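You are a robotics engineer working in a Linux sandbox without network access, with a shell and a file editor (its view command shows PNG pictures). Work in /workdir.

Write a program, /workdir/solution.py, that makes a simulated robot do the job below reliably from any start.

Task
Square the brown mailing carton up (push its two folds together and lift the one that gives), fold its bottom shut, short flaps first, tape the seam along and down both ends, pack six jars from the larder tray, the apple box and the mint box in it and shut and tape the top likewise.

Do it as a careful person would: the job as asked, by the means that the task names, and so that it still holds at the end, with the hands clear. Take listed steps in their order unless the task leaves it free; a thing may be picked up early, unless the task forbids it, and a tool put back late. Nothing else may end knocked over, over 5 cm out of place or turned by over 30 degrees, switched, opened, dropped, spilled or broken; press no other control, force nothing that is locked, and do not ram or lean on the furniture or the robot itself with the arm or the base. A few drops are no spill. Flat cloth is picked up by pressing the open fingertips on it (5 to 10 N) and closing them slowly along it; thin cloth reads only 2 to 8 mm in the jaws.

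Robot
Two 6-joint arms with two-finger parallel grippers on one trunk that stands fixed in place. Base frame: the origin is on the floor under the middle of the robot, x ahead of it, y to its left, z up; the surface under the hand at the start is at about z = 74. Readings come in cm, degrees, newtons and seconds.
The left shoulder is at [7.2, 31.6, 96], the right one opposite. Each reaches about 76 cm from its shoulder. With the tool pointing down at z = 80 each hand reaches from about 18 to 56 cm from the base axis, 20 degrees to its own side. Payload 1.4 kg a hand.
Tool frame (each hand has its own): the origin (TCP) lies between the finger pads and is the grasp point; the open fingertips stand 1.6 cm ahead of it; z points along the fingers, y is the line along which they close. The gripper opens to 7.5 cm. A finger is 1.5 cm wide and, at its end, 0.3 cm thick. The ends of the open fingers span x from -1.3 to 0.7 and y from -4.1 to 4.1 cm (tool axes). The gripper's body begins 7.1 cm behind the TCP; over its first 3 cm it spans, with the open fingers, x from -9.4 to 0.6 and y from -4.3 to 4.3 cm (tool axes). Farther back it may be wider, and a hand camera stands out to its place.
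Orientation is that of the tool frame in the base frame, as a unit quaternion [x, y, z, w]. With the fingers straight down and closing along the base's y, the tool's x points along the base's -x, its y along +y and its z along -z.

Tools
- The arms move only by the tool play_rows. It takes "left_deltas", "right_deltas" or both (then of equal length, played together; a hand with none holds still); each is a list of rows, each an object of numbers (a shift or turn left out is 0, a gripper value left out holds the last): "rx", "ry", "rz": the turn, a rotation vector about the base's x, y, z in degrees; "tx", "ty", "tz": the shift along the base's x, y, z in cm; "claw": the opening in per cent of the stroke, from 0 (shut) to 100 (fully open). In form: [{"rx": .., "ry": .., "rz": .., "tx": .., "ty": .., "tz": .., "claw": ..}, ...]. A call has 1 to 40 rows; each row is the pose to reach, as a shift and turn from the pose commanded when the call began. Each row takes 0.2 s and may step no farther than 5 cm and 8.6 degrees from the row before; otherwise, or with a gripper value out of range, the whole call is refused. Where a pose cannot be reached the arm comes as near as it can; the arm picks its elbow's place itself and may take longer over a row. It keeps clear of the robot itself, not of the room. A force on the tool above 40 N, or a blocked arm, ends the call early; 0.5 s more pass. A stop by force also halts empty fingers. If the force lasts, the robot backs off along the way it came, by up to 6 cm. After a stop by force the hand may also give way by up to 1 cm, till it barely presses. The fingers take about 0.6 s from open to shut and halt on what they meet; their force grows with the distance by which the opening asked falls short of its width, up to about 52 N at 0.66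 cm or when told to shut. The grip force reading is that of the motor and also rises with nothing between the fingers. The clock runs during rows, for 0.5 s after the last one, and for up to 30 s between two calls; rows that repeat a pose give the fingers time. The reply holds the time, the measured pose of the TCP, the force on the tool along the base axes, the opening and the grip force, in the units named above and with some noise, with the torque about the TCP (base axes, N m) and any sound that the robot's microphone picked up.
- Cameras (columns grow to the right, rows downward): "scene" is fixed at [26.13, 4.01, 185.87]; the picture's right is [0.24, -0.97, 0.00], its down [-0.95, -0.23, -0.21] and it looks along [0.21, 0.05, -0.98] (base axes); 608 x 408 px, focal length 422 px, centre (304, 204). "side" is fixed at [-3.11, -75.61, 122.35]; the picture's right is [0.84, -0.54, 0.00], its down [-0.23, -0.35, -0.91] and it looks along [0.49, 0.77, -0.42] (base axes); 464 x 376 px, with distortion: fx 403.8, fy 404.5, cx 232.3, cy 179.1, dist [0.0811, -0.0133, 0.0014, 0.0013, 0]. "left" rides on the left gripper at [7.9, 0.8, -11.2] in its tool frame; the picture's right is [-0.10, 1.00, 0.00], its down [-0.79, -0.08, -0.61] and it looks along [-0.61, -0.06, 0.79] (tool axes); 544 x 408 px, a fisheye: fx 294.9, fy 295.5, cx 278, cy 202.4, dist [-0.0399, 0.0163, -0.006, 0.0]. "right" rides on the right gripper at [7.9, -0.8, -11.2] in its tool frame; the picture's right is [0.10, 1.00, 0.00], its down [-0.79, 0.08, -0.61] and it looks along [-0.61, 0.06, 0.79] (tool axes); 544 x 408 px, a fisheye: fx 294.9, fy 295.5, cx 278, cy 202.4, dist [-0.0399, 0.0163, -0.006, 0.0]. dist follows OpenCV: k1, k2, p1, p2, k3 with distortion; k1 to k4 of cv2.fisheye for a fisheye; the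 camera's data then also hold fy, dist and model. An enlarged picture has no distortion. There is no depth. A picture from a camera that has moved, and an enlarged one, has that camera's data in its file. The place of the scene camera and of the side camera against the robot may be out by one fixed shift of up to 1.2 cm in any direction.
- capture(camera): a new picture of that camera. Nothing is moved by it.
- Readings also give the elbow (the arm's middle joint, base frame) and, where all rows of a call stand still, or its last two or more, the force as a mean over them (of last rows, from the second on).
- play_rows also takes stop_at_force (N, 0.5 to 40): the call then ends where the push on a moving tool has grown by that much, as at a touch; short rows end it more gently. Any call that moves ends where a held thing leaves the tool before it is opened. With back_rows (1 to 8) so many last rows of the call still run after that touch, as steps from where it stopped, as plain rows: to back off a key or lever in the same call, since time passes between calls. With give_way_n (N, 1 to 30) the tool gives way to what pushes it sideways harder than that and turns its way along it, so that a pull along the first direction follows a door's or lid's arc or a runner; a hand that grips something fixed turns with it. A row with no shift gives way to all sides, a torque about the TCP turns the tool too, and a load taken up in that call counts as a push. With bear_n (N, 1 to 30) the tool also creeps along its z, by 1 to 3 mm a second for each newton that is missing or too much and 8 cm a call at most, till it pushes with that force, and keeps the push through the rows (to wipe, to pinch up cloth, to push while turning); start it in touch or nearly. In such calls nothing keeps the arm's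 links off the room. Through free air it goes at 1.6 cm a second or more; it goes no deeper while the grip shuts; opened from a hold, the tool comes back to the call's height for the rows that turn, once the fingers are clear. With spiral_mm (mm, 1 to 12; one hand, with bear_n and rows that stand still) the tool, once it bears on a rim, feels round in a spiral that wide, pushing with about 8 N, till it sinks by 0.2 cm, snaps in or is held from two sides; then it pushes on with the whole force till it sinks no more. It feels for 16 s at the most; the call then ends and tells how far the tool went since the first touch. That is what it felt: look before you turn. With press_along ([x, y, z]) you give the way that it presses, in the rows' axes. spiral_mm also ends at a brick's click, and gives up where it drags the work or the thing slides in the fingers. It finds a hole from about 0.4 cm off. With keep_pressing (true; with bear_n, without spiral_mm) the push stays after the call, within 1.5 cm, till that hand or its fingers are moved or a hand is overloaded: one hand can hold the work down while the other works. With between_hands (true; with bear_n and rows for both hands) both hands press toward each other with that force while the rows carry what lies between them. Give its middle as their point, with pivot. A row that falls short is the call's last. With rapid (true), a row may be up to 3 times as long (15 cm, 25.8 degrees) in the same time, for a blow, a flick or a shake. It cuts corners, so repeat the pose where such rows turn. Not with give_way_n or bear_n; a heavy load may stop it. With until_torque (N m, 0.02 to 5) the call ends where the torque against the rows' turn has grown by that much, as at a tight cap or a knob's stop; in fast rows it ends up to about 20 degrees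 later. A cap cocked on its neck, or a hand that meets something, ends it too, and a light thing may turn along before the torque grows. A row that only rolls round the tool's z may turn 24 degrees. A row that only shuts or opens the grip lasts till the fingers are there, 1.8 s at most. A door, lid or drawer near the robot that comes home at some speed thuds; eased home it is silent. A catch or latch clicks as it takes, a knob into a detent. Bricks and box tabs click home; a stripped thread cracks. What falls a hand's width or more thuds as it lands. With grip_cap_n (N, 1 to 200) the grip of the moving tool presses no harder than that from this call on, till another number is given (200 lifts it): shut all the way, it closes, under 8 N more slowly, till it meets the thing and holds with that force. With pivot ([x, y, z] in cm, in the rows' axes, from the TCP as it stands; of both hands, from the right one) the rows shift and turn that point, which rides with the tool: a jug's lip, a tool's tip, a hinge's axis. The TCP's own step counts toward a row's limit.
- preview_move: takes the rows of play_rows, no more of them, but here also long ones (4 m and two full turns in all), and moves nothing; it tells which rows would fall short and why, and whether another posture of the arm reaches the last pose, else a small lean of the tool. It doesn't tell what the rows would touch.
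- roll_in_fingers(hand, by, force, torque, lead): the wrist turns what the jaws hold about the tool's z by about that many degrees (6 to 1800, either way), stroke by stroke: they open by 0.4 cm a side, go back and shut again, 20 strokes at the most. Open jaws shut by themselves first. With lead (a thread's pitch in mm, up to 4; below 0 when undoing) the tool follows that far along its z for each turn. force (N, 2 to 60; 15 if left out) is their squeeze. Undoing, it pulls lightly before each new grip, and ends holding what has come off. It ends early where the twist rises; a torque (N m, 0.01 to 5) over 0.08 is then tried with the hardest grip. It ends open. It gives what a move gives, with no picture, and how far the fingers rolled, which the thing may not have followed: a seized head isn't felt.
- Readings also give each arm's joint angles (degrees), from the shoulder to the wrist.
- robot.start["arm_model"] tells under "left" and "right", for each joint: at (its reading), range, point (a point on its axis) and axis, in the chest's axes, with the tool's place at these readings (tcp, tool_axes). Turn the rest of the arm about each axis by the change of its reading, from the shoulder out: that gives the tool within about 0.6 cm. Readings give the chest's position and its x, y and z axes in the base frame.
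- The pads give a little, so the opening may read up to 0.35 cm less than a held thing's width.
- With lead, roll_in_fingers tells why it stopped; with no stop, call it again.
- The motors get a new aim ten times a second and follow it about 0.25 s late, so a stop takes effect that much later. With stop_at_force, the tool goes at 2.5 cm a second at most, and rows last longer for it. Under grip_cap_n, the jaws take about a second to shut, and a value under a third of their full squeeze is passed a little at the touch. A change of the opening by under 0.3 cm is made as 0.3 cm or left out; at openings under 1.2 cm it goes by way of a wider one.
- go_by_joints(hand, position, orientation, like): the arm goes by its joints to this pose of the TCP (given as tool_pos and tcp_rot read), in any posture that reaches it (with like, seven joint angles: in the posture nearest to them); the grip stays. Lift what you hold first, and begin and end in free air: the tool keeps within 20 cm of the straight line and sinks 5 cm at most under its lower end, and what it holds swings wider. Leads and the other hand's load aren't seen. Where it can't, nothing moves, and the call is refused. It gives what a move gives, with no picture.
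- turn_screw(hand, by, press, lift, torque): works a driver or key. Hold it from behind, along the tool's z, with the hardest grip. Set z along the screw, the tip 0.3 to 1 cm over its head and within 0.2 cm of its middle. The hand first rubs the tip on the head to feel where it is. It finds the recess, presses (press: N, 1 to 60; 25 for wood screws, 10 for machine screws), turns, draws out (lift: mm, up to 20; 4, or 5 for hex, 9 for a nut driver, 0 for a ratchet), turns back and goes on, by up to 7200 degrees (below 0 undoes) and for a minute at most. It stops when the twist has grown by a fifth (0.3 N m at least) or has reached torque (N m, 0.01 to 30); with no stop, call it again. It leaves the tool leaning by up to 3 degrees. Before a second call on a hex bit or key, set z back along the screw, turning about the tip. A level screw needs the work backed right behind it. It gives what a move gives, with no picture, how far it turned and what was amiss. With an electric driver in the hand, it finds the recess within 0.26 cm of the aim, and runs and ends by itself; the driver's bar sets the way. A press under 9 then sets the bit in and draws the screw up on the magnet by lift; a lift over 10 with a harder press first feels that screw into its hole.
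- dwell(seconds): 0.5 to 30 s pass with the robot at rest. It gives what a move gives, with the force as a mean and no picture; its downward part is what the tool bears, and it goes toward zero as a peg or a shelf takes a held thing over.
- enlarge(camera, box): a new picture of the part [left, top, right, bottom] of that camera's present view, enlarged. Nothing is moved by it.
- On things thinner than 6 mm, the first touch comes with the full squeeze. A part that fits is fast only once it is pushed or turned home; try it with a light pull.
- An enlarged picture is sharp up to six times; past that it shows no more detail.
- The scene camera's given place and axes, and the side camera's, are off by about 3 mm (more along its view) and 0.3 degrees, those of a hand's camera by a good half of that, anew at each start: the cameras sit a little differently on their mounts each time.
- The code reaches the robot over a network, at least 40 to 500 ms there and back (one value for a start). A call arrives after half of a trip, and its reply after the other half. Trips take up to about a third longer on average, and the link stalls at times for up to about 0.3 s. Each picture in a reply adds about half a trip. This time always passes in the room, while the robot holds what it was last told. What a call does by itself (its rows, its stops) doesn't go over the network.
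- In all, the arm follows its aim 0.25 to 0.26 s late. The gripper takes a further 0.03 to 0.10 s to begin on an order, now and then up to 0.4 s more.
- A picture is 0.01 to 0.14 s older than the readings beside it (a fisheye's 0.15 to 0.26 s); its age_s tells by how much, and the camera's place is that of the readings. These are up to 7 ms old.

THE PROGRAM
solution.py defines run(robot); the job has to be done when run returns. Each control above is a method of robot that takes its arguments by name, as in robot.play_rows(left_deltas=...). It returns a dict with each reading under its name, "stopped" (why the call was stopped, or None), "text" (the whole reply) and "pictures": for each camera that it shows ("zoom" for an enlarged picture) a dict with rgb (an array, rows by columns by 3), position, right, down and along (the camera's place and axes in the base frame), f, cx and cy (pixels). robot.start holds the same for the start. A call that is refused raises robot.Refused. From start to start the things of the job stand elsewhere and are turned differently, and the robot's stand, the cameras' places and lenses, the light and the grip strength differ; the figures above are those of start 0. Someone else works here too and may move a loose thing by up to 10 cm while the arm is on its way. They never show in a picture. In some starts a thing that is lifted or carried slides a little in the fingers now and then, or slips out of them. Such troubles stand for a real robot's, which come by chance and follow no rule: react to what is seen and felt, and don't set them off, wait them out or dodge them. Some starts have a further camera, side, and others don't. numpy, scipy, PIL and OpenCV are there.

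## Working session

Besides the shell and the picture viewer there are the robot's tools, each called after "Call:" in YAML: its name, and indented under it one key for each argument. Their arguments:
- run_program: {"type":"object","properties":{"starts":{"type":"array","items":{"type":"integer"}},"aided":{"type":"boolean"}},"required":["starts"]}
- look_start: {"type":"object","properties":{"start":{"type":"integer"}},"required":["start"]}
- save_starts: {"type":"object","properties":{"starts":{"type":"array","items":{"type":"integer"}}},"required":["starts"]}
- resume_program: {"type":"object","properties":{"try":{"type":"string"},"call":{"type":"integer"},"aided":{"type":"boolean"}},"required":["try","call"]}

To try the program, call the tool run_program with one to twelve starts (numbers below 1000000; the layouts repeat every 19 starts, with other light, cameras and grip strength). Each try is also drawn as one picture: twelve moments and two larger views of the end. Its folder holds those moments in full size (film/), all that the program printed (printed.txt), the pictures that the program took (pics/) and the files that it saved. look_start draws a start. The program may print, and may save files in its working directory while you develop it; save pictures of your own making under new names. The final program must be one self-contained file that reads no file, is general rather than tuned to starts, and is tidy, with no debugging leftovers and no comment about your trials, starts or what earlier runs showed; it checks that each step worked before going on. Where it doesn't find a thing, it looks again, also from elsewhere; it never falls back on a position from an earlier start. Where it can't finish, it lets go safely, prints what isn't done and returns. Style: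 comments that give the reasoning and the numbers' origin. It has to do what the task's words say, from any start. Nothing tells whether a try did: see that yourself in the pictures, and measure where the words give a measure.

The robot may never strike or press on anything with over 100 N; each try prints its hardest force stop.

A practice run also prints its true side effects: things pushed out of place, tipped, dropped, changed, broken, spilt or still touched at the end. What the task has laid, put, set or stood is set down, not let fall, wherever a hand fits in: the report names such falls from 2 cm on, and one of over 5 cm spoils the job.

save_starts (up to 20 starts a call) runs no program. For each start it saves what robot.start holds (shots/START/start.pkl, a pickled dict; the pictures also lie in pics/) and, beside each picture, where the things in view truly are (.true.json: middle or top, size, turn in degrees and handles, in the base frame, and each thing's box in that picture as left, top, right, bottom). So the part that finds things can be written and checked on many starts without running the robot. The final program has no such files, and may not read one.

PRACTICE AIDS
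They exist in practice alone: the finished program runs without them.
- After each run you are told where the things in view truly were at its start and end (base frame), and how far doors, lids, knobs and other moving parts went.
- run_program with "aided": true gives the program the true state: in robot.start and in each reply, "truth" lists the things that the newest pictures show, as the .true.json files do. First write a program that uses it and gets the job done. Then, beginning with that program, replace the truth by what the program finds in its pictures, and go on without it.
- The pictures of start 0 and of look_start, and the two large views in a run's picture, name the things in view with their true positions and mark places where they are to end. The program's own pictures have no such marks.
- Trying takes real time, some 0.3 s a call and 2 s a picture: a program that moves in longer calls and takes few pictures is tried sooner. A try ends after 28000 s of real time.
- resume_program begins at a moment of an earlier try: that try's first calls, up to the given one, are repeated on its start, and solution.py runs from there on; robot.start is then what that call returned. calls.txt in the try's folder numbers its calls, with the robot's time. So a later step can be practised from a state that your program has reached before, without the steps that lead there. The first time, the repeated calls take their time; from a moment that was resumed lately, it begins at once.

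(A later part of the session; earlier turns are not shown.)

View /workdir/v.png

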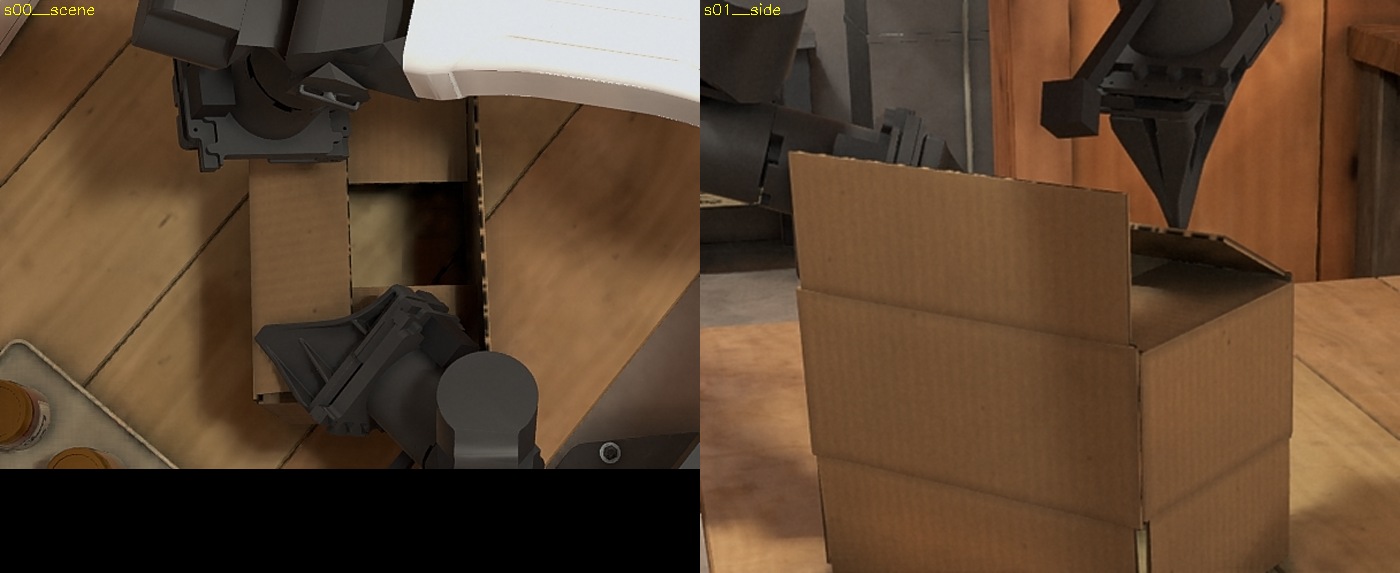

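```bash
cd /workdir && ls && ls exp src runs | head -120 && wc -l src/*.py
```

```text
__pycache__
build.sh
dry.py
exp
fit.py
fit2.py
k.py
last.sh
m0.png
m12.png
m16.png
m4.png
m8.png
mont.py
off.py
pics
reg.py
reg12.pkl
reg18.pkl
reg2.py
reg6.pkl
runs
shots
solution.py
src
start0
v.png
v2.png
exp:
e1.py
e10.py
e11.py
e12.py
e13.py
e14.py
e15.py
e16.py
e17.py
e18.py
e19.py
e2.py
e20.py
e21.py
e22.py
e23.py
e24.py
e25.py
e26.py
e27.py
e28.py
e3.py
e4.py
e5.py
e6.py
e7.py
e8.py
e9.py

runs:
002_start0
003_start12
004_start12
004_start18
004_start6
005_start19
005_start20
005_start21
005_start22
005_start27
005_start28
005_start29
005_start32
006_start2
007_start2
008_start2
009_start2
010_start2
011_start2
012_start2
013_start2
014_start2
015_start2
016_start2
017_start2
018_start2
019_start2
020_start2
021_start2
022_start2
023_start2
024_start2
025_start2
026_start2
027_start2
028_start2
029_start2
030_start2
031_start2
032_start2
033_start2

src:
a_base.py
b_robot.py
c_see.py
d_calib.py
dev.py
e_job.py
  244 src/a_base.py
  193 src/b_robot.py
  116 src/c_see.py
  112 src/d_calib.py
  147 src/dev.py
   26 src/e_job.py
  838 total
```

```bash
cd /workdir && cat src/a_base.py src/b_robot.py
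```

```text
import math

import cv2
import numpy as np
from scipy import ndimage, optimize
from scipy.spatial.transform import Rotation

TABLE = 74.0
EX, EY, EZ = np.eye(3)
SIDES = ("left", "right")

# The carton, outside: long and short walls, their height, and the flaps (half a short wall).
LONG, WIDE, DEEP, FLAP, CARD = 22.0, 15.0, 9.6, 7.5, 0.35
FLAT_LONG, FLAT_WIDE = LONG + WIDE + 0.1, DEEP + 2 * FLAP + 0.2

TIP = np.array([-0.3, 0, 1.6]) # middle of the shut fingertips in the tool's frame


class Failed(Exception):
    """A step did not work and cannot be mended."""


# ------------------------------------------------------------------ geometry

def vec(*a):
    return np.array(a, float)


def unit(v):
    v = np.asarray(v, float)
    return v / np.linalg.norm(v)


def rot(axis, deg):
    return Rotation.from_rotvec(unit(axis) * math.radians(deg)).as_matrix()


def rotvec(R):
    """Rotation vector in degrees."""
    return np.degrees(Rotation.from_matrix(R).as_rotvec())


def from_rotvec(v):
    return Rotation.from_rotvec(np.radians(v)).as_matrix()


def heading(v):
    return math.degrees(math.atan2(v[1], v[0]))


def level(deg):
    return vec(math.cos(math.radians(deg)), math.sin(math.radians(deg)), 0)


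def wrap(a, period=360.0):
    return (a + period / 2) % period - period / 2


class Pose:
    """A rigid frame: origin p and axes R (columns)."""

    def __init__(self, p=(0, 0, 0), R=None):
        self.p = np.array(p, float)
        self.R = np.eye(3) if R is None else np.array(R, float)

    def __matmul__(self, other):
        return Pose(self.p + self.R @ other.p, self.R @ other.R)

    def __call__(self, *pts):
        pts = np.array(pts[0] if len(pts) == 1 else pts, float)
        return pts @ self.R.T + self.p

    def inv(self):
        return Pose(-self.R.T @ self.p, self.R.T)

    def shifted(self, v):
        return Pose(self.p + v, self.R)

    def turned(self, axis, deg, about=None):
        about = self.p if about is None else about
        Q = rot(axis, deg)
        return Pose(about + Q @ (self.p - about), Q @ self.R)

    def toward(self, other, t):
        return Pose(self.p + t * (other.p - self.p), from_rotvec(t * rotvec(other.R @ self.R.T)) @ self.R)

    def gap(self, other):
        """Distance (cm) and angle (degrees) to another pose."""
        return np.linalg.norm(other.p - self.p), np.linalg.norm(rotvec(other.R @ self.R.T))


def tool_axes(z, x):
    """Tool axes with the fingers along z and the camera side as near to x as can be."""
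    z = unit(z)
    x = unit(np.asarray(x, float) - z * np.dot(x, z))
    return np.column_stack([x, np.cross(z, x), z])


def down(yaw=0.0, lean=0.0, toward=None):
    """Fingers down, the camera behind them as seen along the heading yaw; lean tips them toward that or another heading."""
    return rot(level(90 + (yaw if toward is None else toward)), -lean) @ rot(EZ, yaw) @ np.diag([-1.0, 1.0, -1.0])


# ---------------------------------------------------------------- kinematics
# Link lengths as robot.start["arm_model"] gives them with the arm turned to its zero posture.
SHOULDER_Z, SHOULDER_OUT, UPPER = 96.0, 2.0, 26.4
FORE, FORE_BEND = math.hypot(24.5, 6.0), math.degrees(math.atan2(6.0, 24.5))
WRIST, WRIST_TO_TCP = 7.4, vec(4.4, 0, 16.63)
LIMITS = np.array([[-148, 173], [-88, 118], [2, 175], [-88, 88], [2, 178], [-118, 118]], float)


def hand_sign(side):
    return 1.0 if side == "left" else -1.0


def arm_frames(side, q):
    """Shoulder, elbow, wrist-pitch and wrist-centre points and the tool's pose at the joint angles q."""
    s = hand_sign(side)
    R = rot(EZ, -s * q[0])
    shoulder = vec(6, 30 * s, SHOULDER_Z) + R @ vec(SHOULDER_OUT, 0, 0)
    R = R @ rot(EY, q[1])
    elbow = shoulder + R @ vec(0, 0, UPPER)
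    R = R @ rot(EY, q[2] - 90)
    pitch = elbow + R @ vec(24.5, 0, 6.0)
    R = R @ rot(EY, q[3])
    centre = pitch + R @ vec(WRIST, 0, 0)
    R = R @ rot(EZ, s * (q[4] - 90)) @ rot(EX, -s * q[5]) @ rot(EY, 90)
    return shoulder, elbow, pitch, centre, Pose(centre + R @ WRIST_TO_TCP, R)


def solve_arm(side, pose):
    """Joint angles for a tool pose and their least room (degrees) to a limit; the room is negative out of reach."""
    s = hand_sign(side)
    w = pose.p - pose.R @ WRIST_TO_TCP - vec(6, 30 * s, SHOULDER_Z)
    yaw = heading(w)
    R = rot(EZ, -yaw) @ pose.R
    z = R[:, 2]
    tilt = math.degrees(math.atan2(-z[2], z[0]))
    if tilt < -120:
        tilt += 360
    swing = math.degrees(math.asin(np.clip(z[1], -1, 1)))
    x = (rot(EY, tilt) @ rot(EZ, swing)).T @ R[:, 0]
    roll = math.degrees(math.atan2(x[1], -x[2]))
    r = math.hypot(w[0], w[1]) - SHOULDER_OUT - WRIST * math.cos(math.radians(tilt))
    h = w[2] + WRIST * math.sin(math.radians(tilt))
    d = math.hypot(r, h)
    short = max(d - (UPPER + FORE), 0.0)
    d = min(max(d, 2.0), UPPER + FORE - 1e-6)
    inner = math.degrees(math.acos((UPPER ** 2 + FORE ** 2 - d * d) / (2 * UPPER * FORE)))
    lift = math.degrees(math.atan2(r, h) - math.acos((UPPER ** 2 + d * d - FORE ** 2) / (2 * UPPER * d)))
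    bend = 180 - inner + FORE_BEND
    q = vec(-s * yaw, lift, bend, tilt - lift - bend + 90, 90 + s * swing, -s * roll)
    # A nearly straight elbow is a limit too: 12 degrees from straight is counted as none to spare.
    room = min(np.min(q - LIMITS[:, 0]), np.min(LIMITS[:, 1] - q), 168 - inner - 10 * short)
    return q, room


# -------------------------------------------------------------------- shapes

def chain(a, b, radius):
    """Balls (rows of x, y, z, radius) along a line."""
    n = 2 + int(np.linalg.norm(np.subtract(b, a)) / max(radius, 1.0))
    return np.column_stack([np.linspace(a, b, n), np.full(n, radius)])


def hand_shape(gap):
    """The gripper as balls in the tool's frame, as measured in side views; gap is its opening."""
    parts = [chain((-4.4, 0, -10), (-4.4, 0, -15), 2.9), chain((-4.4, 0, -17), (-4.4, 0, -17), 4.2),
             chain((-1.6, 0, -12.3), (7, 0, -12.3), 1.2), chain((8.5, 0, -12), (8.5, 0, -12), 2.6)]
    for s in (-1, 1):
        for z, back, thick in ((1.5, -0.5, 0.2), (0.7, -1.3, 0.35), (-0.3, -2.2, 0.5), (-1.5, -3.4, 0.8),
                               (-2.8, -4.9, 1.25), (-4.0, -6.4, 1.7)):
            y, r = s * (gap + thick) / 2, thick / 2
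            parts.append(chain((0.6 - r, y, z), (back + r, y, z), r))
        parts.append(chain((-8.3, s * (gap / 2 + 1.2), -5.9), (-0.6, s * (gap / 2 + 1.2), -5.9), 1.2))
        parts += [chain((-8.5, s * y, -8.0), (-0.3, s * y, -8.0), 0.9) for y in (1.1, 3.4)]
    return np.vstack(parts)


def placed(pose, balls):
    return np.column_stack([pose(balls[:, :3]), balls[:, 3]])


class Block:
    """A box-shaped obstacle."""

    def __init__(self, pose, size):
        self.pose, self.half = pose, np.array(size, float) / 2

    def distance(self, balls):
        d = np.abs(self.pose.inv()(balls[:, :3])) - self.half
        return np.min(np.linalg.norm(np.maximum(d, 0), axis=1) + np.minimum(d.max(1), 0) - balls[:, 3])


# ------------------------------------------------------------------- cameras

class View:
    """One picture with the data of its camera."""

    def __init__(self, pic):
        self.rgb = np.asarray(pic["rgb"])
        self.pose = Pose(pic["position"], Rotation.from_matrix(
            np.column_stack([pic["right"], pic["down"], pic["along"]])).as_matrix())
        self.f = vec(pic["f"], pic.get("fy", pic["f"]))
        self.c = vec(pic["cx"], pic["cy"])
        self.model = pic.get("model")
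        self.dist = np.array(pic.get("dist", np.zeros(5)), float)

    def _bend(self, n):
        r2 = np.sum(n * n, -1, keepdims=True)
        k = self.dist
        if self.model == "fisheye":
            r = np.sqrt(r2) + 1e-9
            t = np.arctan(r)
            return n / r * t * (1 + t * t * (k[0] + t * t * (k[1] + t * t * (k[2] + t * t * k[3]))))
        if self.model:
            x, y = n[..., :1], n[..., 1:]
            skew = np.concatenate([2 * k[2] * x * y + k[3] * (r2 + 2 * x * x),
                                   k[2] * (r2 + 2 * y * y) + 2 * k[3] * x * y], -1)
            return n * (1 + r2 * (k[0] + r2 * (k[1] + r2 * k[4]))) + skew
        return n

    def pixel(self, pts):
        """Pixel (column, row; whole numbers at pixel middles) of base-frame points."""
        c = (np.asarray(pts, float) - self.pose.p) @ self.pose.R
        return self._bend(c[..., :2] / np.maximum(c[..., 2:], 1e-3)) * self.f + self.c - 0.5

    def ray(self, px):
        want = (np.asarray(px, float) + 0.5 - self.c) / self.f
        n = want
        if self.model == "fisheye":
            k, d = self.dist, np.linalg.norm(want, axis=-1, keepdims=True) + 1e-9
            t = d
            for _ in range(8):
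                t = d / (1 + t * t * (k[0] + t * t * (k[1] + t * t * (k[2] + t * t * k[3]))))
            n = want / d * np.tan(np.minimum(t, 1.55))
        elif self.model:
            for _ in range(8):
                n = n + want - self._bend(n)
        return np.concatenate([n, np.ones_like(n[..., :1])], -1) @ self.pose.R.T

    def at_height(self, px, z):
        d = self.ray(px)
        return self.pose.p + d * ((z - self.pose.p[2]) / d[..., 2])[..., None]


# -------------------------------------------------------------------- motion

class ArmModel:
    """Where a tool truly is at given joint readings.

    Its 14 numbers: six joint offsets, the shift and the tilt of the arm's foot, and the shift of the camera on its mount.
    """
    USUAL = np.r_[0, 0.4, np.zeros(8), -0.9, np.zeros(3)]
    SPREAD = np.r_[0.4, 0.4, 0.5, 2.5, 2.0, 2.5, 1.5, 1.5, 0.4, 0.3, 0.3, 0.18, 0.18, 0.18]
    SOFT = vec(0.19, 0.19, 0.22, 5.4, 5.6, 6.0)         # degrees that a motor lags its aim for each N m
    GIVE = vec(0.04, 0.025, 0.07, 0.34, 0.51, 0.5)      # degrees that a joint yields behind its motor for each N m
    WEIGHTS = (11.8, 9.8, 6.9, 8.8)                     # N: upper arm, forearm, wrist, hand

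    def __init__(self, side, numbers=None):
        self.side = side
        self.numbers = self.USUAL.copy() if numbers is None else numbers
        foot, tilt = vec(6, 30 * hand_sign(side), 92), from_rotvec([*self.numbers[9:11], 0])
        self.foot = Pose(foot - tilt @ foot + self.numbers[6:9], tilt)
        self.mount = Pose(self.numbers[11:14])

    def torques(self, q, forces=()):
        """Joint torques (N m) of the arm's own weight, and of outside forces given as (point on the tool, force)."""
        shoulder, elbow, pitch, centre, tool = arm_frames(self.side, q)
        s = hand_sign(self.side)
        across = level(90 - s * q[0])
        origins = np.array([vec(6, 30 * s, 0), shoulder, elbow, pitch, centre, centre])
        axes = np.array([-s * EZ, across, across, across, s * np.cross(unit(centre - pitch), across), -s * tool.R[:, 2]])

        def of(point, force):
            return np.sum(np.cross(point - origins, force) * axes, 1) / 100

        middles = [(shoulder + elbow) / 2, (elbow + pitch) / 2, (pitch + centre) / 2, centre + 7 * tool.R[:, 2]]
        own = sum(of(p, -w * EZ) * (np.arange(6) <= k + 1) for k, (p, w) in enumerate(zip(middles, self.WEIGHTS)))
        return own, sum((of(tool(p), f) for p, f in forces), np.zeros(6))

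    def true_pose(self, q, read, lag=0.0):
        """The motors' lag behind their aim tells the outside torques, and so how far the joints yield to them."""
        bent = q + self.numbers[:6] + self.GIVE * (self.torques(q)[0] - lag / self.SOFT)
        return self.foot @ arm_frames(self.side, bent)[-1] @ arm_frames(self.side, q)[-1].inv() @ read

    def joints_for(self, pose, forces=()):
        """The motors' aim that brings the tool to a true pose against outside forces."""
        q = solve_arm(self.side, self.foot.inv() @ pose)[0]
        own, outside = self.torques(q, forces)
        return q - self.numbers[:6] - self.GIVE * (own + outside) - self.SOFT * outside


class Arm:
    """One arm: aim and at are true poses, told and read are the same in the motors' terms.

    It bears a load (point on the tool, weight) and pushes with a force at its contact point.
    """

    def __init__(self, side, reply):
        self.side, self.model, self.told = side, ArmModel(side), None
        self.load, self.contact, self.push = (np.zeros(3), 0.0), TIP, np.zeros(3)
        self.take(reply)
        self.aim, self.claw = self.at, 100.0

    def take(self, reply):
        s = self.side
        self.q = np.delete(np.array(reply[s + "_joint angles"], float), 2)
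        self.read = Pose(reply[s + "_tool_pos"], Rotation.from_quat(reply[s + "_tcp_rot"]).as_matrix())
        self.told = self.told or self.read
        self.lag = solve_arm(s, self.told)[0] - solve_arm(s, self.read)[0]
        self.at = self.model.true_pose(self.q, self.read, self.lag)
        self.force = np.array(reply[s + "_ft_force"], float)
        self.gap = float(reply[s + "_finger_gap"])
        self.grip = float(reply[s + "_finger_force"])

    def refit(self, model):
        """Takes up a new model; the arm stays where it is."""
        self.model = model
        self.aim = self.at = model.true_pose(self.q, self.read, self.lag)

    def joints_for(self, pose, push):
        return self.model.joints_for(pose, [(self.load[0], -self.load[1] * EZ), (self.contact, -push)])

    def command(self, pose, push):
        return arm_frames(self.side, np.clip(self.joints_for(pose, push), LIMITS[:, 0] + 0.5, LIMITS[:, 1] - 0.5))[-1]

    def room(self, pose, push=np.zeros(3)):
        """Degrees to the nearest joint limit at this true pose."""
        q = self.joints_for(pose, push)
        return min(solve_arm(self.side, self.model.foot.inv() @ pose)[1], np.min(q - LIMITS[:, 0]), np.min(LIMITS[:, 1] - q))


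class Rig:
    """The robot, driven by true poses in the scene camera's frame."""

    def __init__(self, robot):
        self.robot = robot
        self.arms = {s: Arm(s, robot.start) for s in SIDES}
        self.left, self.right = self.arms["left"], self.arms["right"]
        self.scene_drop = 0.0
        self.scene = View(robot.start["pictures"]["scene"])

    def call(self, name, **args):
        reply = getattr(self.robot, name)(**args)
        if "left_tool_pos" in reply:
            for arm in self.arms.values():
                arm.told = None if reply["stopped"] else arm.told
                arm.take(reply)
        return reply

    def play(self, tracks, **options):
        """Plays equally long lists of (pose, claw, push), one a hand; tells why it stopped early, if it did."""
        sides = list(tracks)
        last = [self.arms[s].told for s in sides]
        rows = []
        for entries in zip(*tracks.values()):
            told = [self.arms[s].command(pose, push) for s, (pose, _, push) in zip(sides, entries)]
            # Pushes and loads lengthen the motors' steps: split those that pass a row's limits.
            n = math.ceil(max(max(d / 4.9, a / 8.5, 0.01) for d, a in (p.gap(t) for p, t in zip(last, told))))
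            rows += [([p.toward(t, (k + 1) / n) for p, t in zip(last, told)], entries) for k in range(n)]
            last = told
        for i in range(0, len(rows), 40):
            part, args = rows[i:i + 40], dict(options)
            for k, side in enumerate(sides):
                arm = self.arms[side]
                deltas = [np.r_[t[k].p - arm.told.p, rotvec(t[k].R @ arm.told.R.T), e[k][1]] for t, e in part]
                args[side + "_deltas"] = [dict(zip(("tx", "ty", "tz", "rx", "ry", "rz", "claw"), map(float, d))) for d in deltas]
                arm.told, (arm.aim, arm.claw, arm.push) = part[-1][0][k], part[-1][1][k]
            stopped = self.call("play_rows", **args)["stopped"]
            if stopped:
                for arm in self.arms.values():
                    arm.aim, arm.push = arm.at, np.zeros(3)
                return stopped
        return None

    def move(self, left=None, right=None, claw=None, push=None, step=3.0, turn=7.0, rows=1, hold=0, **options):
        """Straight moves through a pose or a list of poses; two hands pass their n-th poses together.

        claw and push are one value or one for each side; a push grows over the first leg.
        """
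        goals = {s: g if isinstance(g, list) else [g] for s, g in zip(SIDES, (left, right)) if g is not None}
        legs = max(len(g) for g in goals.values())
        claws, pushes = ({s: v.get(s) if isinstance(v, dict) else v for s in goals} for v in (claw, push))
        tracks = {s: [] for s in goals}
        last = {s: self.arms[s].aim for s in goals}
        for k in range(legs):
            nxt = {s: g[min(k, len(g) - 1)] for s, g in goals.items()}
            gaps = [last[s].gap(nxt[s]) for s in goals]
            n = max(rows, math.ceil(max(max(d / step, a / turn) for d, a in gaps)))
            for s in goals:
                arm = self.arms[s]
                c = arm.claw if claws[s] is None else claws[s]
                f = arm.push if pushes[s] is None else pushes[s] * np.ones(3)
                tracks[s] += [(last[s].toward(nxt[s], t), c, f + (arm.push - f) * (1 - t) * (k == 0))
                              for t in np.arange(1, n + 1) / n]
            last = nxt
        for track in tracks.values():
            track += track[-1:] * hold
        return self.play(tracks, **options)

    def feel(self, poses, way=-EZ, most=1.5):
        """Feels for a surface that the hands should meet at these poses; tells how much sooner each one met it."""
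        found = {}
        for depth in np.arange(0.2, most, 0.3):
            self.move(**{s: p.shifted(depth * way) for s, p in poses.items() if s not in found}, step=0.5)
            for side, pose in poses.items():
                arm = self.arms[side]
                if side not in found and -arm.force @ way > 6:    # friction alone reads up to 4 N
                    found[side] = (pose(arm.contact) - arm.at(arm.contact)) @ way
            if len(found) == len(poses):
                break
        return found

    def _placed(self, camera, picture):
        view = View(picture)
        if camera in SIDES:
            arm = self.arms[camera]
            view.pose = arm.at @ arm.model.mount @ arm.read.inv() @ view.pose
        elif camera == "scene":
            view.pose = view.pose.shifted(-self.scene_drop * EZ)
        return view

    def look(self, camera="scene"):
        return self._placed(camera, self.call("capture", camera=camera)["pictures"][camera])

    def zoom(self, camera, box):
        reply = self.call("enlarge", camera=camera, box=[int(round(b)) for b in box])
        return self._placed(camera, reply["pictures"]["zoom"])

    def close_up(self, point, half):
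        """An enlarged scene picture that shows at least half cm round the point."""
        size = vec(*self.scene.rgb.shape[1::-1])
        reach = half * self.scene.f[0] / ((point - self.scene.pose.p) @ self.scene.pose.R[:, 2])
        reach = size * min(reach / size[1], 0.5)
        middle = np.clip(self.scene.pixel(point), reach, size - reach)
        return self.zoom("scene", [*(middle - reach), *(middle + reach)])
```

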